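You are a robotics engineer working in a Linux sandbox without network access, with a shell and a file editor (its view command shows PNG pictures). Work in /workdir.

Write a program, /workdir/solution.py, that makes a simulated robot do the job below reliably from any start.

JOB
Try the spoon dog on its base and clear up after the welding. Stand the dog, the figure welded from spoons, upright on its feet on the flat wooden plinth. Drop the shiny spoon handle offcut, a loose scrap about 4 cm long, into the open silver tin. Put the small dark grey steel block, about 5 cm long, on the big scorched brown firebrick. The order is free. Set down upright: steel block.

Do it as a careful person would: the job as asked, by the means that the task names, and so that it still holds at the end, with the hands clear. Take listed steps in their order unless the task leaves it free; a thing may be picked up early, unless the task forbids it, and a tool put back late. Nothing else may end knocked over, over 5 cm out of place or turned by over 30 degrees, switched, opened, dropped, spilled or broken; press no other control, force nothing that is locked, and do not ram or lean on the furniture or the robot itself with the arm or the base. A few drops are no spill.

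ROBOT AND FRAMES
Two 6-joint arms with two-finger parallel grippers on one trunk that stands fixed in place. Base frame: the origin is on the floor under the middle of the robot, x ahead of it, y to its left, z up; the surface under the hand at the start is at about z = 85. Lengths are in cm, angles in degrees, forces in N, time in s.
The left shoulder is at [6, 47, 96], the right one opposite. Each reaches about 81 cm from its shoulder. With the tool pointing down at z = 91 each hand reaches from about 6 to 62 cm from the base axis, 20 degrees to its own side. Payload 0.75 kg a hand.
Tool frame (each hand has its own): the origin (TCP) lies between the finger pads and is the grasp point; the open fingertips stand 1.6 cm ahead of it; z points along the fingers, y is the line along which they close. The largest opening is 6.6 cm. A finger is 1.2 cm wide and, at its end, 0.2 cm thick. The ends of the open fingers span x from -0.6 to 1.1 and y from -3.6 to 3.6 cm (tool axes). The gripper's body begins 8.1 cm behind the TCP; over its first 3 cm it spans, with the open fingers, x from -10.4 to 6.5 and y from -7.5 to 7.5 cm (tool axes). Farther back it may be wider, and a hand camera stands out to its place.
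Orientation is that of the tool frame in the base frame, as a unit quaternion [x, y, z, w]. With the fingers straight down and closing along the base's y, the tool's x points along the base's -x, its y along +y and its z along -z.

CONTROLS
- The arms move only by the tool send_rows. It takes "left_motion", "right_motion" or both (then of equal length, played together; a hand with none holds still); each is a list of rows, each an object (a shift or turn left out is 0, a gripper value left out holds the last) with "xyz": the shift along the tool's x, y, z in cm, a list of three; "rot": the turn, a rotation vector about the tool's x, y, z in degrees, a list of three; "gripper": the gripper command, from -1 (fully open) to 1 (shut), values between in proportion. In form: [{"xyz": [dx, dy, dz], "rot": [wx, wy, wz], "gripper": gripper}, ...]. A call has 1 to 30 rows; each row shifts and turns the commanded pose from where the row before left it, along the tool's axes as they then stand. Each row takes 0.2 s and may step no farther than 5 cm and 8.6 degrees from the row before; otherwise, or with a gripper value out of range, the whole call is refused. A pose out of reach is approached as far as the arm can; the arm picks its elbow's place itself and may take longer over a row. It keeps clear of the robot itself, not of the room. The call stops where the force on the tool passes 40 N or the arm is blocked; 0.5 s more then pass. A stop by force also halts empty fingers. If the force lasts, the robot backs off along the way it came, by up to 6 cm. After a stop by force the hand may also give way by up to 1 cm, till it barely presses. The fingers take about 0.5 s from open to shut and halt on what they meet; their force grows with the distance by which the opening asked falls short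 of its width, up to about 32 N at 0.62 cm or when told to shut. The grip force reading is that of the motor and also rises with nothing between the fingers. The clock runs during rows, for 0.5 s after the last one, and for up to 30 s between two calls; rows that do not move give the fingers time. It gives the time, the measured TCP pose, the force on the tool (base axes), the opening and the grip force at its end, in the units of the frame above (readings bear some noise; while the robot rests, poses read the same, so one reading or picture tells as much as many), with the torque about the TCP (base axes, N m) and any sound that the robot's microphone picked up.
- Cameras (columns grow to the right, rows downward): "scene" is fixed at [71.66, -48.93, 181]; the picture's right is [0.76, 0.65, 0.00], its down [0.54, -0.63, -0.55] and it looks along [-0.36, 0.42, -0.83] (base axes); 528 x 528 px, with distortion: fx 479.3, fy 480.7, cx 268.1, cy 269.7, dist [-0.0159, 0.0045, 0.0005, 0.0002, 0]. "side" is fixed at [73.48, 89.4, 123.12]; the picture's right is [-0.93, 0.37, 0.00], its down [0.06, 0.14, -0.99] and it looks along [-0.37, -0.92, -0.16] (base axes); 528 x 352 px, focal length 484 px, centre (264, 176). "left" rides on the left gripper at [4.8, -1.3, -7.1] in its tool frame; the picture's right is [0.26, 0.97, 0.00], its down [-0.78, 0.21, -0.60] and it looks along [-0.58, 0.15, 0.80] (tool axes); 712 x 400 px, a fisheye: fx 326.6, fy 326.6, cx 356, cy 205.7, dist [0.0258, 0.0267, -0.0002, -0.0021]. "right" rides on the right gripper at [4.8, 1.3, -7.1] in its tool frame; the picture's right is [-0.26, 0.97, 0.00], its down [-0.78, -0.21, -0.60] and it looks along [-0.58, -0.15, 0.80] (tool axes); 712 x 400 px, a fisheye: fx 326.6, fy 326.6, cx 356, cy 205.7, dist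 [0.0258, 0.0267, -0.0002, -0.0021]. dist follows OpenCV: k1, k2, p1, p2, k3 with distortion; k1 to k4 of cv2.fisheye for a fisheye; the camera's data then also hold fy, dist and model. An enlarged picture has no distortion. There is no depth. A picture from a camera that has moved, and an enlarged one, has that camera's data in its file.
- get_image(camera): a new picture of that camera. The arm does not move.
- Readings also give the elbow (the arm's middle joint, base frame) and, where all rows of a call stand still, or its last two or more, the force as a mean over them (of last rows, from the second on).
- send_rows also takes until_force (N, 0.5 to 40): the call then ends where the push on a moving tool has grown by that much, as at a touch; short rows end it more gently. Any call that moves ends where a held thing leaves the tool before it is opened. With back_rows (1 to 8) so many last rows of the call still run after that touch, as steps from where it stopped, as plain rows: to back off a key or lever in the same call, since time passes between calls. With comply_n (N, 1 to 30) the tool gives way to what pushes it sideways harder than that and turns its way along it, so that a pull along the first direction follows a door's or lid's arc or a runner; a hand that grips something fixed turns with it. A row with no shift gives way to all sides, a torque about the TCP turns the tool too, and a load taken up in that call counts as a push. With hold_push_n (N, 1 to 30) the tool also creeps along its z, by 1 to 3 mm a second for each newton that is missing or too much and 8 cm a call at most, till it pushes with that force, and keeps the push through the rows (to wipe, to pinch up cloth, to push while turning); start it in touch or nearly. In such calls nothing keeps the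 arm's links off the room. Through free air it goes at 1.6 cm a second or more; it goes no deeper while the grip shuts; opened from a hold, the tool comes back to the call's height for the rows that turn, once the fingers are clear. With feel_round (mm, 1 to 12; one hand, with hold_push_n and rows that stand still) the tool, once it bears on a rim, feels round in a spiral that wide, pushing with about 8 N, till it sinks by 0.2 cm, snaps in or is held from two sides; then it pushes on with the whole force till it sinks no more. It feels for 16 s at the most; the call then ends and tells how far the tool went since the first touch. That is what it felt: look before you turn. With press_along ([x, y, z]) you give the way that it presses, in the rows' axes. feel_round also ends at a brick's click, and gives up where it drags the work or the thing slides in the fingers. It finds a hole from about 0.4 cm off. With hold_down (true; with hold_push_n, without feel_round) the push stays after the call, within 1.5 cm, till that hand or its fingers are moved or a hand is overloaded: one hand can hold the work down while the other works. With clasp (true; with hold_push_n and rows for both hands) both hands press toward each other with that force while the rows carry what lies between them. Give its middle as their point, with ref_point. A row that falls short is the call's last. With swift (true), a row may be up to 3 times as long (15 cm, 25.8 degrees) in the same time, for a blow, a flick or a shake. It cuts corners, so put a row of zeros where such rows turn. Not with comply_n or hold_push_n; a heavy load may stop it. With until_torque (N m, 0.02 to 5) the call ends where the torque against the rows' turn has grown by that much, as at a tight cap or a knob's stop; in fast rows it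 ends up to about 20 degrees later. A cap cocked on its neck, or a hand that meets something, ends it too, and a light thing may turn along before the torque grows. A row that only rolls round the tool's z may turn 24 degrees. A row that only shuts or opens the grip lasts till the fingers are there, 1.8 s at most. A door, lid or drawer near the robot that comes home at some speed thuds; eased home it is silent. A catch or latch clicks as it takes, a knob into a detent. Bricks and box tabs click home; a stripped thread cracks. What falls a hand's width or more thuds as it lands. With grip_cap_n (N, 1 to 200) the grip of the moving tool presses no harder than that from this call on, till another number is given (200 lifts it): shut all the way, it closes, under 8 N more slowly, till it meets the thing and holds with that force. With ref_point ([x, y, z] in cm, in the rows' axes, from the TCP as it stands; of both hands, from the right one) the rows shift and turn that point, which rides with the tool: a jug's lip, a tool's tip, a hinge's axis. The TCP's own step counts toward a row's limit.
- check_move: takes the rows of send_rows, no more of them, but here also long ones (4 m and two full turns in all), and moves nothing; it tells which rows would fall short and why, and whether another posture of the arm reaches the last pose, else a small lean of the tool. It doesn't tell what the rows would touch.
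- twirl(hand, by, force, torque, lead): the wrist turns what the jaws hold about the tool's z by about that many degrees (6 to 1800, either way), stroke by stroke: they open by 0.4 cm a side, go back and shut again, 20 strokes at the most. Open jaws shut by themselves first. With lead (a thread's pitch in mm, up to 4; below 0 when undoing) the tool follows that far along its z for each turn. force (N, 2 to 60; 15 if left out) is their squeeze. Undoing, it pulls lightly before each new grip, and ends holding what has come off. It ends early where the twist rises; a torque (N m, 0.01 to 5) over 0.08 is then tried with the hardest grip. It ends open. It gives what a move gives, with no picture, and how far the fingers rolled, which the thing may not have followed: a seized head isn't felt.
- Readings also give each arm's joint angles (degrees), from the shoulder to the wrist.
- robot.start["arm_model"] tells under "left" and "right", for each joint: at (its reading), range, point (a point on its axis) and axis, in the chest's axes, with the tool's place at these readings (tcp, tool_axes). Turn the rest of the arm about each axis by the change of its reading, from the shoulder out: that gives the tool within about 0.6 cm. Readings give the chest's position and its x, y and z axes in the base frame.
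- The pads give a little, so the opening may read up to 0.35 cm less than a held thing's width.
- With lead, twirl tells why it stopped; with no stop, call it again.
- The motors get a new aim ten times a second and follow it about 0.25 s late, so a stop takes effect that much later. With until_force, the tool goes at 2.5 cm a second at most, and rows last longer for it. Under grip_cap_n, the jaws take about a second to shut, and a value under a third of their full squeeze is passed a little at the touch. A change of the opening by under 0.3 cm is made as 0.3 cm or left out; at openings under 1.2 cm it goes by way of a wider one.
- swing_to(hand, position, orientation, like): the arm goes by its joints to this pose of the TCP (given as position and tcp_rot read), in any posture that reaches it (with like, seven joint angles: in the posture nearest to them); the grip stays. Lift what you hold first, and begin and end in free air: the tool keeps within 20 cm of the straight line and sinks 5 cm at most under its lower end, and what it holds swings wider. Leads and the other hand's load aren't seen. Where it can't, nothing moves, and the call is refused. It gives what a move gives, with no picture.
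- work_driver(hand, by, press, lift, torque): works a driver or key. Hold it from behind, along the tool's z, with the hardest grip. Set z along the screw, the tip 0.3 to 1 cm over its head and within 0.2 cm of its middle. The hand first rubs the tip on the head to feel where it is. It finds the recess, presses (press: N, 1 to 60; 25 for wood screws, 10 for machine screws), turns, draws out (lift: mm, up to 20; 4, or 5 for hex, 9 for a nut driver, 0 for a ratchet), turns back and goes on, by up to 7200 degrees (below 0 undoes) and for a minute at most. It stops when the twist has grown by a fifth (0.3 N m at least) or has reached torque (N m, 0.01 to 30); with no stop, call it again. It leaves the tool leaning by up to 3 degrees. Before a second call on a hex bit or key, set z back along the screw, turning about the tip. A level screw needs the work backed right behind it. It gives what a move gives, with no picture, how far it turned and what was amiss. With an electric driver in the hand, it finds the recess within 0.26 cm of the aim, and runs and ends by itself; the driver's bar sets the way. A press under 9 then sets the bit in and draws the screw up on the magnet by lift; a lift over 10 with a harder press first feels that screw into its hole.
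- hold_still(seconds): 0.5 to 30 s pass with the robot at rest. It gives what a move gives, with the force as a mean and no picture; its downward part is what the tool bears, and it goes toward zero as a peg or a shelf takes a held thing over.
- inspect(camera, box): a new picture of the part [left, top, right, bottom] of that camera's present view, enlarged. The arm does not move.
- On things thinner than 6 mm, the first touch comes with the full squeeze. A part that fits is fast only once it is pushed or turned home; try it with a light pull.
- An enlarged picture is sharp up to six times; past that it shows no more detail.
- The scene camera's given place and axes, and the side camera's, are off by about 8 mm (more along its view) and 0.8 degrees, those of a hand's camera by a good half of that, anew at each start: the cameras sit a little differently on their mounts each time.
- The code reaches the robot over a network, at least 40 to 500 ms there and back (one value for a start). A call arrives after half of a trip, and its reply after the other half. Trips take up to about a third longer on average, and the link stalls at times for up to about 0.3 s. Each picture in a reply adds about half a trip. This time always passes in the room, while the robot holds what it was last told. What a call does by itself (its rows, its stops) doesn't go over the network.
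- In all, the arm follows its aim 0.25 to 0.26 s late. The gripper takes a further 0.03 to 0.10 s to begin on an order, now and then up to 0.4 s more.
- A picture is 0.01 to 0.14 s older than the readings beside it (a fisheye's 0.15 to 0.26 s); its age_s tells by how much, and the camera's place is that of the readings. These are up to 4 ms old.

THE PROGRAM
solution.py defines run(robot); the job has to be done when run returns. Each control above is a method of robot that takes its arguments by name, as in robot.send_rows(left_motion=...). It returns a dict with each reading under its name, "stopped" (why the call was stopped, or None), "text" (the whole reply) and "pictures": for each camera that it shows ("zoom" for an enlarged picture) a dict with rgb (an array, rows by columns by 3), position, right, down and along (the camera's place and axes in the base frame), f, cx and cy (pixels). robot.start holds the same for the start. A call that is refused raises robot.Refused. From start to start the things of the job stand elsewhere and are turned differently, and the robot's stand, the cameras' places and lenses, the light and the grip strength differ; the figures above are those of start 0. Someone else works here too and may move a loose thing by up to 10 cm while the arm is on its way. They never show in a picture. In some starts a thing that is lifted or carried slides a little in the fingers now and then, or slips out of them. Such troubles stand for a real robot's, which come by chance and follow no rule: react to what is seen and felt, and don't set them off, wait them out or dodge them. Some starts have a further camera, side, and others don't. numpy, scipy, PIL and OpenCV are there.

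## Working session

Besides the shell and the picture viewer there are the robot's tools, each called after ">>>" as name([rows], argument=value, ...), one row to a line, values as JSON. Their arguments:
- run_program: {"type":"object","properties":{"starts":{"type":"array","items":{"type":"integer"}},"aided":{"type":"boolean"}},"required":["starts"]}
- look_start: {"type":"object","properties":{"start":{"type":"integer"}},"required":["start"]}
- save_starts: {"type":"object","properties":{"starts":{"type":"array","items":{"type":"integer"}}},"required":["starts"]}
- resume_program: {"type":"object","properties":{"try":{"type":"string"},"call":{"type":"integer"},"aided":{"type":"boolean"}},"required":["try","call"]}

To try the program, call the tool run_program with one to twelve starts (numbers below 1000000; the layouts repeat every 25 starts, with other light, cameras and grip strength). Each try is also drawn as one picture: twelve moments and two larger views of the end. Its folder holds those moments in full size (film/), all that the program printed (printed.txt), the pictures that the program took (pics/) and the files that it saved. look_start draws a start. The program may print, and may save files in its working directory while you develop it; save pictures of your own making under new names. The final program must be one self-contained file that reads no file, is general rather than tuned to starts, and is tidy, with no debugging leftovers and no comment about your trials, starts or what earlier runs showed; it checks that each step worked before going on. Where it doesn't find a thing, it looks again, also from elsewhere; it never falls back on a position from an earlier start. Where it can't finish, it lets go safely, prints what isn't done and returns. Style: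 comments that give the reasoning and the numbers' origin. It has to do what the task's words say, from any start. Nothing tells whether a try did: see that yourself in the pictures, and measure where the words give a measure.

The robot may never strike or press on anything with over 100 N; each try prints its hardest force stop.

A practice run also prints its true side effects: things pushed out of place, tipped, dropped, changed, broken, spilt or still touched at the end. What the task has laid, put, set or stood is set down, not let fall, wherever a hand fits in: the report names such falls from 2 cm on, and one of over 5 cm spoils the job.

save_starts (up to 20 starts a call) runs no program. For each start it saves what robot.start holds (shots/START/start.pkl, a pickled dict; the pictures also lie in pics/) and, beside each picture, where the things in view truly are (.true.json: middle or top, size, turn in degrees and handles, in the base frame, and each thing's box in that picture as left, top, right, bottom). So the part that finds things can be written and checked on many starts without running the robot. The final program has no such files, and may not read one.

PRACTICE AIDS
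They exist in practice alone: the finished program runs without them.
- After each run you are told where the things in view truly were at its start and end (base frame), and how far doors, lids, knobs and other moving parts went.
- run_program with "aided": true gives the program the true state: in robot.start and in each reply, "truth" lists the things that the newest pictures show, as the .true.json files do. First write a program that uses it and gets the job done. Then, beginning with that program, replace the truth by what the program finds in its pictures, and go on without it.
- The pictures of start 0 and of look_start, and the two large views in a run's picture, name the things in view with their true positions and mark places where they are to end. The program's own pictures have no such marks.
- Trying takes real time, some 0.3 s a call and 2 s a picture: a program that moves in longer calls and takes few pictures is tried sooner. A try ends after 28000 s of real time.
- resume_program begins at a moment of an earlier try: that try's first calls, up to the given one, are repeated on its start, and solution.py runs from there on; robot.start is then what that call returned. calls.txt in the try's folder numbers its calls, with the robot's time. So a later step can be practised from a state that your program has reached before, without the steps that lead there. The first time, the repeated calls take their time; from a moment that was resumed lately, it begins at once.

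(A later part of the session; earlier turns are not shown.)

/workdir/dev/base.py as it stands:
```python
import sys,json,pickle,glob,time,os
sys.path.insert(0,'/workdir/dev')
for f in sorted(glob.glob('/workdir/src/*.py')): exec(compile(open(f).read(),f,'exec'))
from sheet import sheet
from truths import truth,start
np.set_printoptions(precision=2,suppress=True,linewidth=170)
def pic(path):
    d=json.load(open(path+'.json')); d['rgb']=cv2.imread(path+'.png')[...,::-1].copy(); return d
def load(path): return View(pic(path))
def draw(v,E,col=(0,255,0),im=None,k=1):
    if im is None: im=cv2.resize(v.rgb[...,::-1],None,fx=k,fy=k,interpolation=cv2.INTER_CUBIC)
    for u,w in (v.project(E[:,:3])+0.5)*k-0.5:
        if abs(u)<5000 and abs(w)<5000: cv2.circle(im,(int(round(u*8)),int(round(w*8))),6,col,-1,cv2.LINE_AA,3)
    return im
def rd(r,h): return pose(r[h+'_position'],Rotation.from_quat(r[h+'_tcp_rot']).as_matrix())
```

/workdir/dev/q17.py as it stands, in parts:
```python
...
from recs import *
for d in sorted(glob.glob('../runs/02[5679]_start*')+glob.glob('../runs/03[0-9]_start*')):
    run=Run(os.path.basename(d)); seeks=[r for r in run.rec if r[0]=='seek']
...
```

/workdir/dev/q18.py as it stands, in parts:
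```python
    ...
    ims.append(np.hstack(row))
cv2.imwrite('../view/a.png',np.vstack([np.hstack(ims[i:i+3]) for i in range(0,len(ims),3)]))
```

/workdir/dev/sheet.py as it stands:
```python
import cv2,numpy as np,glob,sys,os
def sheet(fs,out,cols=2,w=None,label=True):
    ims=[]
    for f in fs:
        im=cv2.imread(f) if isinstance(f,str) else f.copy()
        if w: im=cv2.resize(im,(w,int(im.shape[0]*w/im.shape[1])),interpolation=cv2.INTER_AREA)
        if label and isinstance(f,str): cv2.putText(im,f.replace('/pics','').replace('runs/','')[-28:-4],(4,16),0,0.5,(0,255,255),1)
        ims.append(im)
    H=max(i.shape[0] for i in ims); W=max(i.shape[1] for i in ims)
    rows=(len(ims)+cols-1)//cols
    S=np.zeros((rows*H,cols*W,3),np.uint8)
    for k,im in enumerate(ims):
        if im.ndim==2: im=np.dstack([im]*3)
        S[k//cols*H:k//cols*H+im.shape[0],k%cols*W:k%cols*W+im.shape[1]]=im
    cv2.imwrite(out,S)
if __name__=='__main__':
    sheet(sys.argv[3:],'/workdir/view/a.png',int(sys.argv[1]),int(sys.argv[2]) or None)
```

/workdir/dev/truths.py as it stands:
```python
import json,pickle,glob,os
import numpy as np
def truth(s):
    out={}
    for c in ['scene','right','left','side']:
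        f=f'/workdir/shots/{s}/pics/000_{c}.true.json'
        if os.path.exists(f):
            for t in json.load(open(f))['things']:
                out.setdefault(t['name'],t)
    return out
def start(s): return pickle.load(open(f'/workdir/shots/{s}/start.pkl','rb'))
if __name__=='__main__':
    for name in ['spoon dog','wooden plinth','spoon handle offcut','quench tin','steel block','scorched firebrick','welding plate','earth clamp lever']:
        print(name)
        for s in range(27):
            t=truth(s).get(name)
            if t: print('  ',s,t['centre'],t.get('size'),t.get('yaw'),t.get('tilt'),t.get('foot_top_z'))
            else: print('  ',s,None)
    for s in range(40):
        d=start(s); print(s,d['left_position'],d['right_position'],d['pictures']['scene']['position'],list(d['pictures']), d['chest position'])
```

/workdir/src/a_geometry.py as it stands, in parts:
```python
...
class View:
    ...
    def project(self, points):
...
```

>>> run_program(starts=[1000,1001,1002,1003,1004,1005,1006,1007,1008,1009,1010,1011], aided=false)

```text
start 1000: the program ran to its end; ended at 262 s after 102 calls; force stops 0; side effects: none; picture: runs/032_start1000/film.png
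truly, at the start (base frame, cm): spoon dog middle [43.6, -12.2, 96.2], turned -152.0 degrees; wooden plinth middle [40.0, -33.6, 88.2], turned -172.0 degrees; spoon handle offcut middle [30.4, 9.5, 87.5], turned -112.0 degrees; quench tin middle [72.0, -18.6, 90.7], turned 3.0 degrees; steel block middle [25.6, -5.9, 88.2], turned -11.0 degrees; scorched firebrick middle [41.9, 6.8, 88.5], turned -90.0 degrees; earth clamp lever middle [26.3, 20.0, 89.8], turned to -1.0 degrees (shut 0.0, open 22.0); welding plate middle [38.8, -15.3, 86.0], turned -90.0 degrees; earth clamp middle [26.3, 19.6, 86.2], turned -90.0 degrees; bent spoon leg middle [37.6, 29.5, 91.1], turned -110.0 degrees; bent spoon leg middle [32.9, 36.7, 91.1], turned -80.0 degrees; pliers middle [49.8, 26.1, 85.8], turned 90.0 degrees
truly, at the end (base frame, cm): spoon dog middle [40.9, -33.5, 98.7], turned -171.0 degrees; wooden plinth middle [40.0, -33.6, 88.2], turned -172.0 degrees; spoon handle offcut middle [69.8, -19.7, 85.9], turned 107.0 degrees; quench tin middle [72.0, -18.6, 90.7], turned 3.0 degrees; steel block middle [43.8, 7.4, 91.1], turned 13.0 degrees; scorched firebrick middle [41.9, 6.8, 88.5], turned -90.0 degrees; bent spoon leg middle [32.9, 36.7, 91.1], turned -80.0 degrees; teaspoon middle [31.5, 51.0, 85.4], turned -90.0 degrees; teaspoon middle [39.9, 48.5, 85.4], turned -93.0 degrees; bent spoon leg middle [37.6, 29.5, 91.1], turned -110.0 degrees; spoon handle middle [34.1, 62.5, 85.4], turned to 0.0 degrees (shut 0.0, open 90.0); teaspoon middle [44.6, 48.0, 85.4], turned -86.0 degrees; spoon handle middle [39.2, 61.5, 85.4], turned to 0.0 degrees (shut 0.0, open 90.0); earth clamp lever middle [26.3, 20.0, 89.8], turned to -1.0 degrees (shut 0.0, open 22.0); spoon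 handle middle [44.8, 61.5, 85.4], turned to 0.0 degrees (shut 0.0, open 90.0); earth clamp middle [26.3, 19.6, 86.2], turned -90.0 degrees
truly, parts that move: earth clamp lever turns from 0 (shut) to 22 (open) degrees: -1 at the start, -1.1 to -1 on the way, -1 at the end; spoon handle turns from 0 (shut) to 90 (open) degrees: 0 at the start, 0 to 0 on the way, 0 at the end; spoon handle turns from 0 (shut) to 90 (open) degrees: 0 at the start, 0 to 0 on the way, 0 at the end; spoon handle turns from 0 (shut) to 90 (open) degrees: 0 at the start, 0 to 0 on the way, 0 at the end; lamp head turns from 0 (shut) to 60 (open) degrees: 0 at the start, 0 to 0 on the way, 0 at the end; lamp arm turns from 0 (shut) to 35 (open) degrees: 0 at the start, 0 to 0 on the way, 0 at the end; top bench drawer slides from 0 (shut) to 380 (open) mm: 0 at the start, 0 to 0 on the way, 0 at the end; spoon handle turns from 0 (shut) to 90 (open) degrees: 0 at the start, 0 to 0 on the way, 0 at the end
spoon dog to the plinth: done
steel block to the firebrick: done
offcut to the tin: done

start 1001: the program ran to its end; ended at 268 s after 95 calls; force stops 0; side effects: none; picture: runs/032_start1001/film.png
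truly, at the start (base frame, cm): spoon dog middle [48.6, 12.8, 96.2], turned -152.0 degrees; wooden plinth middle [43.1, -11.9, 88.2], turned 17.0 degrees; spoon handle offcut middle [35.4, 34.5, 87.5], turned -112.0 degrees; quench tin middle [72.6, 13.8, 90.7], turned -92.0 degrees; steel block middle [31.3, 9.8, 88.2], turned 129.0 degrees; scorched firebrick middle [46.9, 31.8, 88.5], turned -90.0 degrees; lamp arm middle [56.0, -55.4, 120.1], turned to 0.0 degrees (shut 0.0, open 35.0); earth clamp lever middle [31.3, 45.0, 89.8], turned to -1.0 degrees (shut 0.0, open 22.0); welding plate middle [43.8, 9.7, 86.0], turned -90.0 degrees; earth clamp middle [31.3, 44.6, 86.2], turned -90.0 degrees; lamp button middle [53.6, -56.2, 86.6], slid to -0.0 (shut 0.0, open 0.4); bent spoon leg middle [42.6, 54.5, 91.1], turned -110.0 degrees
truly, at the end (base frame, cm): spoon dog middle [43.8, -11.6, 98.7], turned -164.0 degrees; wooden plinth middle [43.1, -11.9, 88.2], turned 17.0 degrees; spoon handle offcut middle [73.3, 10.2, 85.9], turned -170.0 degrees; quench tin middle [72.6, 13.8, 90.7], turned -92.0 degrees; steel block middle [49.0, 32.1, 91.1], turned 163.0 degrees; scorched firebrick middle [46.9, 31.8, 88.5], turned -90.0 degrees; earth clamp lever middle [31.3, 45.0, 89.8], turned to -1.0 degrees (shut 0.0, open 22.0); earth clamp middle [31.3, 44.6, 86.2], turned -90.0 degrees; bent spoon leg middle [42.6, 54.5, 91.1], turned -110.0 degrees; lamp arm middle [56.0, -55.4, 120.1], turned to 0.0 degrees (shut 0.0, open 35.0); lamp button middle [53.6, -56.2, 86.6], slid to -0.0 (shut 0.0, open 0.4); pliers middle [54.8, 51.1, 85.8], turned 90.0 degrees; teaspoon middle [36.5, 76.0, 85.4], turned -90.0 degrees
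truly, parts that move: lamp arm turns from 0 (shut) to 35 (open) degrees: 0 at the start, 0 to 0 on the way, 0 at the end; earth clamp lever turns from 0 (shut) to 22 (open) degrees: -1 at the start, -1 to -1 on the way, -1 at the end; lamp button slides from 0 (shut) to 4 (open) mm: -0 at the start, -0 to -0 on the way, -0 at the end; lamp head turns from 0 (shut) to 60 (open) degrees: 0 at the start, 0 to 0 on the way, 0 at the end; top bench drawer slides from 0 (shut) to 380 (open) mm: 0 at the start, 0 to 0 on the way, 0 at the end; tape hook slides from 0 (shut) to 70 (open) mm: -0 at the start, -0 to -0 on the way, -0 at the end
spoon dog to the plinth: done
steel block to the firebrick: done
offcut to the tin: done

start 1002: the program ran to its end; ended at 293 s after 129 calls; force stops 0; side effects: none; picture: runs/032_start1002/film.png
truly, at the start (base frame, cm): spoon dog middle [43.6, 7.8, 96.2], turned -152.0 degrees; wooden plinth middle [34.4, -16.0, 88.2], turned 1.0 degrees; spoon handle offcut middle [30.4, 29.5, 87.5], turned -112.0 degrees; quench tin middle [66.0, 7.4, 90.7], turned -114.0 degrees; steel block middle [25.7, 12.4, 88.2], turned -164.0 degrees; scorched firebrick middle [41.9, 26.8, 88.5], turned -90.0 degrees; lamp arm middle [51.0, -60.4, 120.1], turned to 0.0 degrees (shut 0.0, open 35.0); earth clamp lever middle [26.3, 40.0, 89.8], turned to -1.0 degrees (shut 0.0, open 22.0); welding plate middle [38.8, 4.7, 86.0], turned -90.0 degrees; earth clamp middle [26.3, 39.6, 86.2], turned -90.0 degrees; lamp button middle [48.6, -61.2, 86.6], slid to -0.0 (shut 0.0, open 0.4); bent spoon leg middle [37.6, 49.5, 91.1], turned -110.0 degrees; bent spoon leg middle [32.9, 56.7, 91.1], turned -80.0 degrees; pliers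 middle [49.8, 46.1, 85.8], turned 90.0 degrees
truly, at the end (base frame, cm): spoon dog middle [35.7, -13.7, 98.7], turned -153.0 degrees; wooden plinth middle [34.4, -16.0, 88.2], turned 1.0 degrees; spoon handle offcut middle [63.5, 5.0, 85.9], turned -50.0 degrees; quench tin middle [66.0, 7.4, 90.7], turned -114.0 degrees; steel block middle [44.0, 27.5, 91.1], turned 180.0 degrees; scorched firebrick middle [41.9, 26.8, 88.5], turned -90.0 degrees; earth clamp lever middle [26.3, 40.0, 89.8], turned to -1.0 degrees (shut 0.0, open 22.0); earth clamp middle [26.3, 39.6, 86.2], turned -90.0 degrees; lamp arm middle [51.0, -60.4, 120.1], turned to 0.0 degrees (shut 0.0, open 35.0); pliers middle [49.8, 46.1, 85.8], turned 90.0 degrees; lamp button middle [48.6, -61.2, 86.6], slid to -0.0 (shut 0.0, open 0.4)
truly, parts that move: lamp arm turns from 0 (shut) to 35 (open) degrees: 0 at the start, 0 to 0 on the way, 0 at the end; earth clamp lever turns from 0 (shut) to 22 (open) degrees: -1 at the start, -1 to -1 on the way, -1 at the end; lamp button slides from 0 (shut) to 4 (open) mm: -0 at the start, -0 to -0 on the way, -0 at the end; lamp head turns from 0 (shut) to 60 (open) degrees: 0 at the start, 0 to 0 on the way, 0 at the end; top bench drawer slides from 0 (shut) to 380 (open) mm: 0 at the start, 0 to 0 on the way, 0 at the end
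the steel block is not where it was
the steel block is not where it should be
spoon dog to the plinth: done
steel block to the firebrick: done
offcut to the tin: done

start 1003: the program ran to its end; ended at 275 s after 113 calls; force stops 0; side effects: none; picture: runs/032_start1003/film.png
truly, at the start (base frame, cm): spoon dog middle [43.6, -12.2, 96.2], turned -152.0 degrees; wooden plinth middle [34.2, -37.9, 88.2], turned -6.0 degrees; spoon handle offcut middle [30.4, 9.5, 87.5], turned -112.0 degrees; quench tin middle [71.5, -13.1, 90.7], turned -126.0 degrees; steel block middle [26.4, -16.0, 88.2], turned 42.0 degrees; scorched firebrick middle [41.9, 6.8, 88.5], turned -90.0 degrees; bent spoon leg middle [32.9, 36.7, 91.1], turned -80.0 degrees; teaspoon middle [31.5, 51.0, 85.4], turned -90.0 degrees; welding plate middle [38.8, -15.3, 86.0], turned -90.0 degrees; teaspoon middle [39.9, 48.5, 85.4], turned -93.0 degrees; bent spoon leg middle [37.6, 29.5, 91.1], turned -110.0 degrees; teaspoon middle [44.6, 48.0, 85.4], turned -86.0 degrees; spoon handle middle [34.1, 62.5, 85.4], turned to 0.0 degrees (shut 0.0, open 90.0); spoon handle middle [39.2, 61.5, 85.4], turned to 0.0 degrees (shut 0.0, open 90.0); spoon handle middle [44.8, 61.5, 85.4], turned to 0.0 degrees (shut 0.0, open 90.0); earth clamp lever middle [26.3, 20.0, 89.8], turned to -1.0 degrees (shut 0.0, open 22.0)
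truly, at the end (base frame, cm): spoon dog middle [35.2, -37.5, 98.7], turned -176.0 degrees; wooden plinth middle [34.2, -37.9, 88.2], turned -6.0 degrees; spoon handle offcut middle [68.2, -14.4, 85.9], turned -63.0 degrees; quench tin middle [71.5, -13.1, 90.7], turned -126.0 degrees; steel block middle [43.7, 7.4, 91.1], turned 106.0 degrees; scorched firebrick middle [41.9, 6.8, 88.5], turned -90.0 degrees; bent spoon leg middle [32.9, 36.7, 91.1], turned -80.0 degrees; teaspoon middle [31.5, 51.0, 85.4], turned -90.0 degrees; bent spoon leg middle [37.6, 29.5, 91.1], turned -110.0 degrees; teaspoon middle [39.9, 48.5, 85.4], turned -93.0 degrees; earth clamp lever middle [26.3, 20.0, 89.8], turned to -1.0 degrees (shut 0.0, open 22.0); spoon handle middle [34.1, 62.5, 85.4], turned to 0.0 degrees (shut 0.0, open 90.0); teaspoon middle [44.6, 48.0, 85.4], turned -86.0 degrees; spoon handle middle [39.2, 61.5, 85.4], turned to 0.0 degrees (shut 0.0, open 90.0); earth clamp middle [26.3, 19.6, 86.2], turned -90.0 degrees; spoon handle middle [44.8, 61.5, 85.4], turned to 0.0 degrees (shut 0.0, open 90.0)
truly, parts that move: spoon handle turns from 0 (shut) to 90 (open) degrees: 0 at the start, 0 to 0 on the way, 0 at the end; spoon handle turns from 0 (shut) to 90 (open) degrees: 0 at the start, 0 to 0 on the way, 0 at the end; spoon handle turns from 0 (shut) to 90 (open) degrees: 0 at the start, 0 to 0 on the way, 0 at the end; earth clamp lever turns from 0 (shut) to 22 (open) degrees: -1 at the start, -1 to -1 on the way, -1 at the end; lamp head turns from 0 (shut) to 60 (open) degrees: 0 at the start, 0 to 0 on the way, 0 at the end; lamp arm turns from 0 (shut) to 35 (open) degrees: 0 at the start, 0 to 0 on the way, 0 at the end; spoon handle turns from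 0 (shut) to 90 (open) degrees: 0 at the start, 0 to 0 on the way, 0 at the end; tape hook slides from 0 (shut) to 70 (open) mm: -0 at the start, -0 to -0 on the way, -0 at the end
the steel block is not where it was
spoon dog to the plinth: done
steel block to the firebrick: done
offcut to the tin: done

start 1004: the program ran to its end; ended at 556 s after 152 calls; force stops 0; side effects: none; picture: runs/032_start1004/film.png
truly, at the start (base frame, cm): spoon dog middle [43.6, 12.8, 96.2], turned -152.0 degrees; wooden plinth middle [38.0, -7.9, 88.2], turned -176.0 degrees; spoon handle offcut middle [30.4, 34.5, 87.5], turned -112.0 degrees; quench tin middle [71.6, 14.7, 90.7], turned 132.0 degrees; steel block middle [27.5, 18.1, 88.2], turned -8.0 degrees; scorched firebrick middle [41.9, 31.8, 88.5], turned -90.0 degrees; lamp arm middle [51.0, -55.4, 120.1], turned to 0.0 degrees (shut 0.0, open 35.0); earth clamp lever middle [26.3, 45.0, 89.8], turned to -1.0 degrees (shut 0.0, open 22.0); earth clamp middle [26.3, 44.6, 86.2], turned -90.0 degrees; lamp head middle [23.8, -41.7, 149.3], turned to 0.0 degrees (shut 0.0, open 60.0); welding plate middle [38.8, 9.7, 86.0], turned -90.0 degrees; lamp button middle [48.6, -56.2, 86.6], slid to -0.0 (shut 0.0, open 0.4); bent spoon leg middle [37.6, 54.5, 91.1], turned -110.0 degrees; bent spoon leg middle [32.9, 61.7, 91.1], turned -80.0 degrees; pliers middle [49.8, 51.1, 85.8], turned 90.0 degrees; broken firebrick middle [59.9, 46.0, 86.5], turned -90.0 degrees
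truly, at the end (base frame, cm): spoon dog middle [38.5, -5.8, 98.7], turned -160.0 degrees; wooden plinth middle [38.0, -7.9, 88.2], turned -176.0 degrees; spoon handle offcut middle [24.7, 30.9, 86.6], turned -105.0 degrees; quench tin middle [71.6, 14.7, 90.7], turned 132.0 degrees; steel block middle [43.8, 32.4, 91.1], turned 30.0 degrees; scorched firebrick middle [41.9, 31.8, 88.5], turned -90.0 degrees; earth clamp lever middle [26.3, 45.0, 89.8], turned to -1.0 degrees (shut 0.0, open 22.0); earth clamp middle [26.3, 44.6, 86.2], turned -90.0 degrees; lamp arm middle [51.0, -55.4, 120.1], turned to 0.0 degrees (shut 0.0, open 35.0); bent spoon leg middle [37.6, 54.5, 91.1], turned -110.0 degrees; bent spoon leg middle [32.9, 61.7, 91.1], turned -80.0 degrees; lamp head middle [23.8, -41.7, 149.3], turned to 0.0 degrees (shut 0.0, open 60.0); lamp button middle [48.6, -56.2, 86.6], slid to -0.0 (shut 0.0, open 0.4); pliers middle [49.8, 51.1, 85.8], turned 90.0 degrees; teaspoon middle [31.5, 76.0, 85.4], turned -90.0 degrees; teaspoon middle [39.9, 73.5, 85.4], turned -93.0 degrees
truly, parts that move: lamp arm turns from 0 (shut) to 35 (open) degrees: 0 at the start, 0 to 0 on the way, 0 at the end; earth clamp lever turns from 0 (shut) to 22 (open) degrees: -1 at the start, -1 to -1 on the way, -1 at the end; lamp head turns from 0 (shut) to 60 (open) degrees: 0 at the start, 0 to 0 on the way, 0 at the end; lamp button slides from 0 (shut) to 4 (open) mm: -0 at the start, -0 to -0 on the way, -0 at the end; tape hook slides from 0 (shut) to 70 (open) mm: -0 at the start, -0 to -0 on the way, -0 at the end
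the offcut is not where it should be
the offcut is nowhere to be seen
the offcut is nowhere to be seen
spoon dog to the plinth: done
steel block to the firebrick: done
offcut to the tin: NOT done

start 1005: the program ran to its end; ended at 214 s after 91 calls; force stops 0; side effects: none; picture: runs/032_start1005/film.png
truly, at the start (base frame, cm): spoon dog middle [43.6, 2.8, 96.2], turned -152.0 degrees; wooden plinth middle [39.5, -17.6, 88.2], turned 0.0 degrees; spoon handle offcut middle [30.4, 24.5, 87.5], turned -112.0 degrees; quench tin middle [69.3, 9.8, 90.7], turned -21.0 degrees; steel block middle [26.7, 6.3, 88.2], turned -174.0 degrees; scorched firebrick middle [41.9, 21.8, 88.5], turned -90.0 degrees; lamp arm middle [51.0, -65.4, 120.1], turned to 0.0 degrees (shut 0.0, open 35.0); earth clamp lever middle [26.3, 35.0, 89.8], turned to -1.0 degrees (shut 0.0, open 22.0); earth clamp middle [26.3, 34.6, 86.2], turned -90.0 degrees; bent spoon leg middle [37.6, 44.5, 91.1], turned -110.0 degrees; welding plate middle [38.8, -0.3, 86.0], turned -90.0 degrees; bent spoon leg middle [32.9, 51.7, 91.1], turned -80.0 degrees; lamp button middle [48.6, -66.2, 86.6], slid to -0.0 (shut 0.0, open 0.4); pliers middle [49.8, 41.1, 85.8], turned 90.0 degrees
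truly, at the end (base frame, cm): spoon dog middle [40.6, -15.7, 98.7], turned -164.0 degrees; wooden plinth middle [39.5, -17.6, 88.2], turned 0.0 degrees; spoon handle offcut middle [68.6, 9.4, 85.9], turned -46.0 degrees; quench tin middle [69.3, 9.8, 90.7], turned -21.0 degrees; steel block middle [43.8, 22.4, 91.1], turned -149.0 degrees; scorched firebrick middle [41.9, 21.8, 88.5], turned -90.0 degrees; bent spoon leg middle [32.9, 51.7, 91.1], turned -80.0 degrees; earth clamp lever middle [26.3, 35.0, 89.8], turned to -1.0 degrees (shut 0.0, open 22.0); bent spoon leg middle [37.6, 44.5, 91.1], turned -110.0 degrees; earth clamp middle [26.3, 34.6, 86.2], turned -90.0 degrees; teaspoon middle [31.5, 66.0, 85.4], turned -90.0 degrees; teaspoon middle [39.9, 63.5, 85.4], turned -93.0 degrees; lamp arm middle [51.0, -65.4, 120.1], turned to 0.0 degrees (shut 0.0, open 35.0); teaspoon middle [44.6, 63.0, 85.4], turned -86.0 degrees; pliers middle [49.8, 41.1, 85.8], turned 90.0 degrees; spoon handle middle [34.1, 77.5, 85.4], turned to 0.0 degrees (shut 0.0, open 90.0)
truly, parts that move: lamp arm turns from 0 (shut) to 35 (open) degrees: 0 at the start, 0 to 0 on the way, 0 at the end; earth clamp lever turns from 0 (shut) to 22 (open) degrees: -1 at the start, -1 to -1 on the way, -1 at the end; lamp button slides from 0 (shut) to 4 (open) mm: -0 at the start, -0 to -0 on the way, -0 at the end; spoon handle turns from 0 (shut) to 90 (open) degrees: 0 at the start, 0 to 0 on the way, 0 at the end; lamp head turns from 0 (shut) to 60 (open) degrees: 0 at the start, 0 to 0 on the way, 0 at the end; top bench drawer slides from 0 (shut) to 380 (open) mm: 0 at the start, 0 to 0 on the way, 0 at the end; tape hook slides from 0 (shut) to 70 (open) mm: -0 at the start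, -0 to -0 on the way, -0 at the end
spoon dog to the plinth: done
steel block to the firebrick: done
offcut to the tin: done

start 1006: the program ran to its end; ended at 264 s after 100 calls; force stops 0; side effects: none; picture: runs/032_start1006/film.png
truly, at the start (base frame, cm): spoon dog middle [43.6, 7.8, 96.2], turned -152.0 degrees; wooden plinth middle [35.9, -16.3, 88.2], turned -11.0 degrees; spoon handle offcut middle [30.4, 29.5, 87.5], turned -112.0 degrees; quench tin middle [67.8, 14.3, 90.7], turned -61.0 degrees; steel block middle [25.9, 6.5, 88.2], turned -135.0 degrees; scorched firebrick middle [41.9, 26.8, 88.5], turned -90.0 degrees; lamp arm middle [51.0, -60.4, 120.1], turned to 0.0 degrees (shut 0.0, open 35.0); earth clamp lever middle [26.3, 40.0, 89.8], turned to -1.0 degrees (shut 0.0, open 22.0); earth clamp middle [26.3, 39.6, 86.2], turned -90.0 degrees; bent spoon leg middle [37.6, 49.5, 91.1], turned -110.0 degrees; bent spoon leg middle [32.9, 56.7, 91.1], turned -80.0 degrees; lamp button middle [48.6, -61.2, 86.6], slid to -0.0 (shut 0.0, open 0.4); pliers middle [49.8, 46.1, 85.8], turned 90.0 degrees; welding plate middle [38.8, 4.7, 86.0], turned -90.0 degrees; broken firebrick middle [59.9, 41.0, 86.5], turned -90.0 degrees
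truly, at the end (base frame, cm): spoon dog middle [37.2, -14.6, 98.7], turned -174.0 degrees; wooden plinth middle [35.9, -16.3, 88.2], turned -11.0 degrees; spoon handle offcut middle [65.1, 11.9, 85.9], turned -53.0 degrees; quench tin middle [67.8, 14.2, 90.7], turned -61.0 degrees; steel block middle [44.0, 27.5, 91.1], turned -90.0 degrees; scorched firebrick middle [41.9, 26.8, 88.5], turned -90.0 degrees; earth clamp lever middle [26.3, 40.0, 89.8], turned to -1.0 degrees (shut 0.0, open 22.0); bent spoon leg middle [32.9, 56.7, 91.1], turned -80.0 degrees; bent spoon leg middle [37.6, 49.5, 91.1], turned -110.0 degrees; earth clamp middle [26.3, 39.6, 86.2], turned -90.0 degrees; lamp arm middle [51.0, -60.4, 120.1], turned to 0.0 degrees (shut 0.0, open 35.0); pliers middle [49.8, 46.1, 85.8], turned 90.0 degrees; lamp button middle [48.6, -61.2, 86.6], slid to -0.0 (shut 0.0, open 0.4); teaspoon middle [39.9, 68.5, 85.4], turned -93.0 degrees; teaspoon middle [44.6, 68.0, 85.4], turned -86.0 degrees
truly, parts that move: lamp arm turns from 0 (shut) to 35 (open) degrees: 0 at the start, 0 to 0 on the way, 0 at the end; earth clamp lever turns from 0 (shut) to 22 (open) degrees: -1 at the start, -1 to -1 on the way, -1 at the end; lamp button slides from 0 (shut) to 4 (open) mm: -0 at the start, -0 to -0 on the way, -0 at the end; lamp head turns from 0 (shut) to 60 (open) degrees: 0 at the start, 0 to 0 on the way, 0 at the end; top bench drawer slides from 0 (shut) to 380 (open) mm: 0 at the start, 0 to 0 on the way, 0 at the end
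the steel block is not where it was
spoon dog to the plinth: done
steel block to the firebrick: done
offcut to the tin: done

start 1007: the program ran to its end; ended at 236 s after 92 calls; force stops 0; side effects: none; picture: runs/032_start1007/film.png
truly, at the start (base frame, cm): spoon dog middle [48.6, 7.8, 96.2], turned -152.0 degrees; wooden plinth middle [47.0, -11.1, 88.2], turned -179.0 degrees; spoon handle offcut middle [35.4, 29.5, 87.5], turned -112.0 degrees; quench tin middle [69.9, 15.4, 90.7], turned 94.0 degrees; steel block middle [30.5, 5.1, 88.2], turned -173.0 degrees; scorched firebrick middle [46.9, 26.8, 88.5], turned -90.0 degrees; lamp arm middle [56.0, -60.4, 120.1], turned to 0.0 degrees (shut 0.0, open 35.0); earth clamp lever middle [31.3, 40.0, 89.8], turned to -1.0 degrees (shut 0.0, open 22.0); lamp head middle [28.8, -46.7, 149.3], turned to 0.0 degrees (shut 0.0, open 60.0); welding plate middle [43.8, 4.7, 86.0], turned -90.0 degrees; earth clamp middle [31.3, 39.6, 86.2], turned -90.0 degrees; lamp button middle [53.6, -61.2, 86.6], slid to -0.0 (shut 0.0, open 0.4); bent spoon leg middle [42.6, 49.5, 91.1], turned -110.0 degrees
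truly, at the end (base frame, cm): spoon dog middle [48.3, -9.2, 98.7], turned -164.0 degrees; wooden plinth middle [47.0, -11.1, 88.2], turned -179.0 degrees; spoon handle offcut middle [69.9, 16.7, 85.9], turned -146.0 degrees; quench tin middle [69.9, 15.4, 90.7], turned 94.0 degrees; steel block middle [48.8, 27.6, 91.1], turned -135.0 degrees; scorched firebrick middle [46.9, 26.8, 88.5], turned -90.0 degrees; earth clamp lever middle [31.3, 40.0, 89.8], turned to -1.0 degrees (shut 0.0, open 22.0); bent spoon leg middle [37.9, 56.7, 91.1], turned -80.0 degrees; earth clamp middle [31.3, 39.6, 86.2], turned -90.0 degrees; bent spoon leg middle [42.6, 49.5, 91.1], turned -110.0 degrees; lamp head middle [28.8, -46.7, 149.3], turned to 0.0 degrees (shut 0.0, open 60.0); lamp arm middle [56.0, -60.4, 120.1], turned to 0.0 degrees (shut 0.0, open 35.0); pliers middle [54.8, 46.1, 85.8], turned 90.0 degrees; teaspoon middle [49.6, 68.0, 85.4], turned -86.0 degrees; lamp button middle [53.6, -61.2, 86.6], slid to -0.0 (shut 0.0, open 0.4)
truly, parts that move: lamp arm turns from 0 (shut) to 35 (open) degrees: 0 at the start, 0 to 0 on the way, 0 at the end; earth clamp lever turns from 0 (shut) to 22 (open) degrees: -1 at the start, -1.1 to -1 on the way, -1 at the end; lamp head turns from 0 (shut) to 60 (open) degrees: 0 at the start, 0 to 0 on the way, 0 at the end; lamp button slides from 0 (shut) to 4 (open) mm: -0 at the start, -0 to -0 on the way, -0 at the end; top bench drawer slides from 0 (shut) to 380 (open) mm: 0 at the start, 0 to 0 on the way, 0 at the end; tape hook slides from 0 (shut) to 70 (open) mm: -0 at the start, -0 to -0 on the way, -0 at the end
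spoon dog to the plinth: done
steel block to the firebrick: done
offcut to the tin: done

start 1008: the program ran to its end; ended at 215 s after 91 calls; force stops 0; side effects: none; picture: runs/032_start1008/film.png
truly, at the start (base frame, cm): spoon dog middle [43.6, -2.2, 96.2], turned -152.0 degrees; wooden plinth middle [41.0, -22.6, 88.2], turned 178.0 degrees; spoon handle offcut middle [30.4, 19.5, 87.5], turned -112.0 degrees; quench tin middle [66.0, -6.9, 90.7], turned -19.0 degrees; steel block middle [25.6, 3.8, 88.2], turned 96.0 degrees; scorched firebrick middle [41.9, 16.8, 88.5], turned -90.0 degrees; earth clamp lever middle [26.3, 30.0, 89.8], turned to -1.0 degrees (shut 0.0, open 22.0); welding plate middle [38.7, -5.3, 86.0], turned -90.0 degrees; earth clamp middle [26.3, 29.6, 86.2], turned -90.0 degrees; bent spoon leg middle [37.6, 39.5, 91.1], turned -110.0 degrees; bent spoon leg middle [32.9, 46.7, 91.1], turned -80.0 degrees; pliers middle [49.8, 36.1, 85.8], turned 90.0 degrees
truly, at the end (base frame, cm): spoon dog middle [40.3, -21.0, 98.7], turned -169.0 degrees; wooden plinth middle [41.0, -22.6, 88.2], turned 178.0 degrees; spoon handle offcut middle [67.6, -5.3, 85.9], turned 79.0 degrees; quench tin middle [65.9, -7.0, 90.7], turned -19.0 degrees; steel block middle [44.0, 17.4, 91.1], turned 91.0 degrees; scorched firebrick middle [41.9, 16.8, 88.5], turned -90.0 degrees; bent spoon leg middle [32.9, 46.7, 91.1], turned -80.0 degrees; earth clamp lever middle [26.3, 30.0, 89.8], turned to -1.0 degrees (shut 0.0, open 22.0); bent spoon leg middle [37.6, 39.5, 91.1], turned -110.0 degrees; earth clamp middle [26.3, 29.5, 86.2], turned -90.0 degrees; lamp arm middle [51.0, -70.4, 120.1], turned to 0.0 degrees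 (shut 0.0, open 35.0); lamp head middle [23.8, -56.7, 149.3], turned to 0.0 degrees (shut 0.0, open 60.0); pliers middle [49.8, 36.1, 85.8], turned 90.0 degrees; lamp button middle [48.6, -71.2, 86.6], slid to -0.0 (shut 0.0, open 0.4)
truly, parts that move: earth clamp lever turns from 0 (shut) to 22 (open) degrees: -1 at the start, -1 to -1 on the way, -1 at the end; spoon handle turns from 0 (shut) to 90 (open) degrees: 0 at the start, 0 to 0 on the way, 0 at the end; lamp arm turns from 0 (shut) to 35 (open) degrees: 0 at the start, 0 to 0 on the way, 0 at the end; spoon handle turns from 0 (shut) to 90 (open) degrees: 0 at the start, 0 to 0 on the way, 0 at the end; spoon handle turns from 0 (shut) to 90 (open) degrees: 0 at the start, 0 to 0 on the way, 0 at the end; top bench drawer slides from 0 (shut) to 380 (open) mm: 0 at the start, 0 to 0 on the way, 0 at the end; tape hook slides from 0 (shut) to 70 (open) mm: -0 at the start, -0 to -0 on the way, -0 at the end; lamp head turns from 0 (shut) to 60 (open) degrees: 0 at the start, 0 to 0 on the way, 0 at the end
spoon dog to the plinth: done
steel block to the firebrick: done
offcut to the tin: done

start 1009: the program ran to its end; ended at 380 s after 129 calls; force stops 1, the hardest at 40 N; side effects: none; picture: runs/032_start1009/film.png
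truly, at the start (base frame, cm): spoon dog middle [43.6, 12.8, 96.2], turned -152.0 degrees; wooden plinth middle [39.5, -8.3, 88.2], turned 166.0 degrees; spoon handle offcut middle [30.4, 34.5, 87.5], turned -112.0 degrees; quench tin middle [66.8, 12.7, 90.7], turned -82.0 degrees; steel block middle [25.5, 25.9, 88.2], turned 27.0 degrees; scorched firebrick middle [41.9, 31.8, 88.5], turned -90.0 degrees; lamp arm middle [51.0, -55.4, 120.1], turned to 0.0 degrees (shut 0.0, open 35.0); earth clamp lever middle [26.3, 45.0, 89.8], turned to -1.0 degrees (shut 0.0, open 22.0); bent spoon leg middle [37.6, 54.5, 91.1], turned -110.0 degrees; earth clamp middle [26.3, 44.6, 86.2], turned -90.0 degrees; bent spoon leg middle [32.9, 61.7, 91.1], turned -80.0 degrees; pliers middle [49.8, 51.1, 85.8], turned 90.0 degrees; lamp head middle [23.8, -41.7, 149.3], turned to 0.0 degrees (shut 0.0, open 60.0); lamp button middle [48.6, -56.2, 86.6], slid to -0.0 (shut 0.0, open 0.4); broken firebrick middle [59.9, 46.0, 86.5], turned -90.0 degrees; teaspoon middle [39.9, 73.5, 85.4], turned -93.0 degrees
truly, at the end (base frame, cm): spoon dog middle [39.4, -5.1, 98.7], turned -161.0 degrees; wooden plinth middle [39.5, -8.3, 88.2], turned 166.0 degrees; spoon handle offcut middle [66.6, 12.6, 85.9], turned -48.0 degrees; quench tin middle [66.8, 12.6, 90.7], turned -82.0 degrees; steel block middle [43.7, 32.4, 91.1], turned 60.0 degrees; scorched firebrick middle [41.9, 31.8, 88.5], turned -90.0 degrees; earth clamp lever middle [26.3, 45.0, 89.8], turned to -1.0 degrees (shut 0.0, open 22.0); lamp arm middle [51.0, -55.4, 120.1], turned to 0.0 degrees (shut 0.0, open 35.0); earth clamp middle [26.3, 44.6, 86.2], turned -90.0 degrees; bent spoon leg middle [37.6, 54.5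, 91.1], turned -110.0 degrees; bent spoon leg middle [32.9, 61.7, 91.1], turned -80.0 degrees; lamp head middle [23.8, -41.7, 149.3], turned to 0.0 degrees (shut 0.0, open 60.0); lamp button middle [48.6, -56.2, 86.6], slid to -0.0 (shut 0.0, open 0.4); pliers middle [49.8, 51.1, 85.8], turned 90.0 degrees; broken firebrick middle [59.9, 46.0, 86.5], turned -90.0 degrees
truly, parts that move: lamp arm turns from 0 (shut) to 35 (open) degrees: 0 at the start, 0 to 0 on the way, 0 at the end; earth clamp lever turns from 0 (shut) to 22 (open) degrees: -1 at the start, -1.1 to -1 on the way, -1 at the end; lamp head turns from 0 (shut) to 60 (open) degrees: 0 at the start, 0 to 0 on the way, 0 at the end; lamp button slides from 0 (shut) to 4 (open) mm: -0 at the start, -0 to -0 on the way, -0 at the end; top bench drawer slides from 0 (shut) to 380 (open) mm: 0 at the start, 0 to 0 on the way, 0 at the end
the firebrick is not where it was
the firebrick is not where it was
the firebrick is not where it was
the firebrick is not where it was
the hand was stopped near the offcut
spoon dog to the plinth: done
steel block to the firebrick: done
offcut to the tin: done

start 1010: the program ran to its end; ended at 237 s after 91 calls; force stops 0; side effects: none; picture: runs/032_start1010/film.png
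truly, at the start (base frame, cm): spoon dog middle [43.6, 17.8, 96.2], turned -152.0 degrees; wooden plinth middle [38.5, -7.3, 88.2], turned -177.0 degrees; spoon handle offcut middle [30.4, 39.5, 87.5], turned -112.0 degrees; quench tin middle [74.1, 16.9, 90.7], turned 49.0 degrees; steel block middle [25.1, 24.5, 88.2], turned 163.0 degrees; scorched firebrick middle [41.9, 36.8, 88.5], turned -90.0 degrees; lamp arm middle [51.0, -50.4, 120.1], turned to 0.0 degrees (shut 0.0, open 35.0); earth clamp lever middle [26.3, 50.0, 89.8], turned to -1.0 degrees (shut 0.0, open 22.0); earth clamp middle [26.3, 49.6, 86.2], turned -90.0 degrees; bent spoon leg middle [37.6, 59.5, 91.1], turned -110.0 degrees; lamp button middle [48.6, -51.2, 86.6], slid to -0.0 (shut 0.0, open 0.4); bent spoon leg middle [32.9, 66.7, 91.1], turned -80.0 degrees; pliers middle [49.8, 56.1, 85.8], turned 90.0 degrees; welding plate middle [38.8, 14.7, 86.0], turned -90.0 degrees; broken firebrick middle [59.9, 51.0, 86.5], turned -90.0 degrees
truly, at the end (base frame, cm): spoon dog middle [39.1, -7.2, 98.7], turned -177.0 degrees; wooden plinth middle [38.5, -7.3, 88.2], turned -177.0 degrees; spoon handle offcut middle [76.3, 18.4, 85.9], turned -37.0 degrees; quench tin middle [74.1, 16.9, 90.7], turned 49.0 degrees; steel block middle [44.0, 37.4, 91.1], turned -165.0 degrees; scorched firebrick middle [41.9, 36.8, 88.5], turned -90.0 degrees; earth clamp lever middle [26.3, 50.0, 89.8], turned to -1.0 degrees (shut 0.0, open 22.0); lamp arm middle [51.0, -50.4, 120.1], turned to 0.0 degrees (shut 0.0, open 35.0); earth clamp middle [26.3, 49.6, 86.2], turned -90.0 degrees; bent spoon leg middle [37.6, 59.5, 91.1], turned -110.0 degrees; bent spoon leg middle [32.9, 66.7, 91.1],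 turned -80.0 degrees; lamp button middle [48.6, -51.2, 86.6], slid to -0.0 (shut 0.0, open 0.4); pliers middle [49.8, 56.1, 85.8], turned 90.0 degrees; broken firebrick middle [59.9, 51.0, 86.5], turned -90.0 degrees; welding plate middle [38.8, 14.7, 86.0], turned -90.0 degrees
truly, parts that move: lamp arm turns from 0 (shut) to 35 (open) degrees: 0 at the start, 0 to 0 on the way, 0 at the end; earth clamp lever turns from 0 (shut) to 22 (open) degrees: -1 at the start, -1 to -1 on the way, -1 at the end; lamp button slides from 0 (shut) to 4 (open) mm: -0 at the start, -0 to -0 on the way, -0 at the end; lamp head turns from 0 (shut) to 60 (open) degrees: 0 at the start, 0 to 0 on the way, 0 at the end; top bench drawer slides from 0 (shut) to 380 (open) mm: 0 at the start, 0 to 0 on the way, 0 at the end
spoon dog to the plinth: done
steel block to the firebrick: done
offcut to the tin: done

start 1011: the program ran to its end; ended at 239 s after 100 calls; force stops 0; side effects: none; picture: runs/032_start1011/film.png
truly, at the start (base frame, cm): spoon dog middle [43.6, 17.8, 96.2], turned -152.0 degrees; wooden plinth middle [37.9, -2.4, 88.2], turned 3.0 degrees; spoon handle offcut middle [30.4, 39.5, 87.5], turned -112.0 degrees; quench tin middle [75.3, 24.2, 90.7], turned 86.0 degrees; steel block middle [27.4, 18.6, 88.2], turned 9.0 degrees; scorched firebrick middle [41.9, 36.8, 88.5], turned -90.0 degrees; lamp arm middle [51.0, -50.4, 120.1], turned to 0.0 degrees (shut 0.0, open 35.0); earth clamp lever middle [26.3, 50.0, 89.8], turned to -1.0 degrees (shut 0.0, open 22.0); lamp button middle [48.6, -51.2, 86.6], slid to -0.0 (shut 0.0, open 0.4); lamp head middle [23.8, -36.7, 149.3], turned to 0.0 degrees (shut 0.0, open 60.0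); earth clamp middle [26.3, 49.6, 86.2], turned -90.0 degrees; welding plate middle [38.8, 14.7, 86.0], turned -90.0 degrees; bent spoon leg middle [37.6, 59.5, 91.1], turned -110.0 degrees
truly, at the end (base frame, cm): spoon dog middle [39.2, -2.1, 98.7], turned -177.0 degrees; wooden plinth middle [37.9, -2.4, 88.2], turned 3.0 degrees; spoon handle offcut middle [76.6, 25.0, 85.9], turned -67.0 degrees; quench tin middle [75.3, 24.2, 90.7], turned 86.0 degrees; steel block middle [44.7, 36.9, 91.1], turned 45.0 degrees; scorched firebrick middle [41.9, 36.8, 88.5], turned -90.0 degrees; earth clamp lever middle [26.3, 50.0, 89.8], turned to -1.0 degrees (shut 0.0, open 22.0); earth clamp middle [26.3, 49.6, 86.2], turned -90.0 degrees; lamp arm middle [51.0, -50.4, 120.1], turned to 0.0 degrees (shut 0.0, open 35.0); bent spoon leg middle [37.6, 59.5, 91.1], turned -110.0 degrees; bent spoon leg middle [32.9, 66.7, 91.1], turned -80.0 degrees; lamp head middle [23.8, -36.7, 149.3], turned to 0.0 degrees (shut 0.0, open 60.0); lamp button middle [48.6, -51.2, 86.6], slid to -0.0 (shut 0.0, open 0.4); pliers middle [49.8, 56.1, 85.8], turned 90.0 degrees; welding plate middle [38.8, 14.7, 86.0], turned -90.0 degrees; broken firebrick middle [59.9, 51.0, 86.5], turned -90.0 degrees
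truly, parts that move: lamp arm turns from 0 (shut) to 35 (open) degrees: 0 at the start, 0 to 0 on the way, 0 at the end; earth clamp lever turns from 0 (shut) to 22 (open) degrees: -1 at the start, -1 to -1 on the way, -1 at the end; lamp button slides from 0 (shut) to 4 (open) mm: -0 at the start, -0 to -0 on the way, -0 at the end; lamp head turns from 0 (shut) to 60 (open) degrees: 0 at the start, 0 to 0 on the way, 0 at the end; top bench drawer slides from 0 (shut) to 380 (open) mm: 0 at the start, 0 to 0 on the way, 0 at the end; tape hook slides from 0 (shut) to 70 (open) mm: -0 at the start, -0 to -0 on the way, -0 at the end
the offcut is not where it was
spoon dog to the plinth: done
steel block to the firebrick: done
offcut to the tin: done
```

```bash
cd /workdir; cat runs/032_start1004/calls.txt | sed -n 36,80p | awk '{printf "%s %s %s; ", $1,$2,$NF}'; echo; ls runs/032_start1004/pics | grep png | tr '\n' ' ' | cut -c1-900
```

```text
36 93.0 send_rows; 37 100.5 send_rows; 38 104.9 send_rows; 39 105.0 get_image; 40 105.3 inspect; 41 109.4 send_rows; 42 109.5 get_image; 43 109.8 inspect; 44 113.2 send_rows; 45 113.3 get_image; 46 113.7 inspect; 47 115.8 send_rows; 48 120.8 send_rows; 49 120.9 get_image; 50 121.3 inspect; 51 123.4 send_rows; 52 125.5 send_rows; 53 125.5 get_image; 54 125.9 inspect; 55 132.8 send_rows; 56 134.2 send_rows; 57 134.3 get_image; 58 134.7 inspect; 59 136.9 send_rows; 60 138.3 send_rows; 61 140.9 send_rows; 62 141.0 get_image; 63 141.3 inspect; 64 149.0 send_rows; 65 156.4 send_rows; 66 160.4 send_rows; 67 160.5 get_image; 68 160.9 inspect; 69 163.5 send_rows; 70 166.3 send_rows; 71 172.3 send_rows; 72 172.4 inspect; 73 172.6 inspect; 74 172.7 inspect; 75 172.9 inspect; 76 173.0 inspect; 77 173.2 inspect; 78 187.1 send_rows; 79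 187.2 get_image; 80 206.0 send_rows; 
000_left.png 000_right.png 000_scene.png 000_side.png 003_zoom.png 004_zoom.png 005_zoom.png 006_zoom.png 007_zoom.png 008_zoom.png 011_right.png 015_left.png 020_left.png 021_zoom.png 023_left.png 024_zoom.png 027_left.png 028_zoom.png 032_left.png 033_zoom.png 042_left.png 043_zoom.png 048_left.png 049_zoom.png 052_left.png 053_zoom.png 055_left.png 056_zoom.png 060_left.png 061_zoom.png 065_left.png 066_zoom.png 070_left.png 071_zoom.png 076_left.png 077_zoom.png 083_left.png 084_zoom.png 089_zoom.png 090_zoom.png 091_zoom.png 092_zoom.png 093_zoom.png 094_zoom.png 097_left.png 100_left.png 103_left.png 106_left.png 108_left.png 111_left.png 113_left.png 116_left.png 118_left.png 122_right.png 125_right.png 127_right.png 130_zoom.png 131_zoom.png 132_zoom.png 133_zoom.png 134_zoom.png 135_zoom.png 136_zoom.png 137_zoom.png 138_zoom.png 139_zoom.png 140_zoom.png 141_zoom.png 143_right.
```

```bash
cd /workdir/dev && cat > q19.py <<'EOF'
# crops round a base-frame point: q19.py run x,y,z radius_cm pic...
from base import *
d='../runs/'+sys.argv[1]+'/pics/'; P=np.array(eval(sys.argv[2]),float); R=float(sys.argv[3]); S=int(os.environ.get('S',300)); ims=[]
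for n in sys.argv[4:]:
    f=glob.glob(d+'%03d_*.png'%int(n))[0][:-4]; v=load(f); c=v.project(P); rad=R*v.focal[0]/np.linalg.norm(P-v.eye); k=S/(2*rad)
    M=np.array([[k,0,S/2-k*c[0]],[0,k,S/2-k*c[1]]]); im=cv2.warpAffine(v.rgb[...,::-1].copy(),M,(S,S),flags=cv2.INTER_CUBIC)
    cv2.putText(im,os.path.basename(f),(4,16),0,.5,(0,255,255),1); ims.append(im)
C=int(os.environ.get('C',4))
while len(ims)%C: ims.append(ims[0]*0)
cv2.imwrite('../view/a.png',np.vstack([np.hstack(ims[i:i+C]) for i in range(0,len(ims),C)]))
EOF
S=330 python3 q19.py 032_start1004 27,32,87 8 15 49 53 83 84 97 100 103
```

```text
(no output)
```

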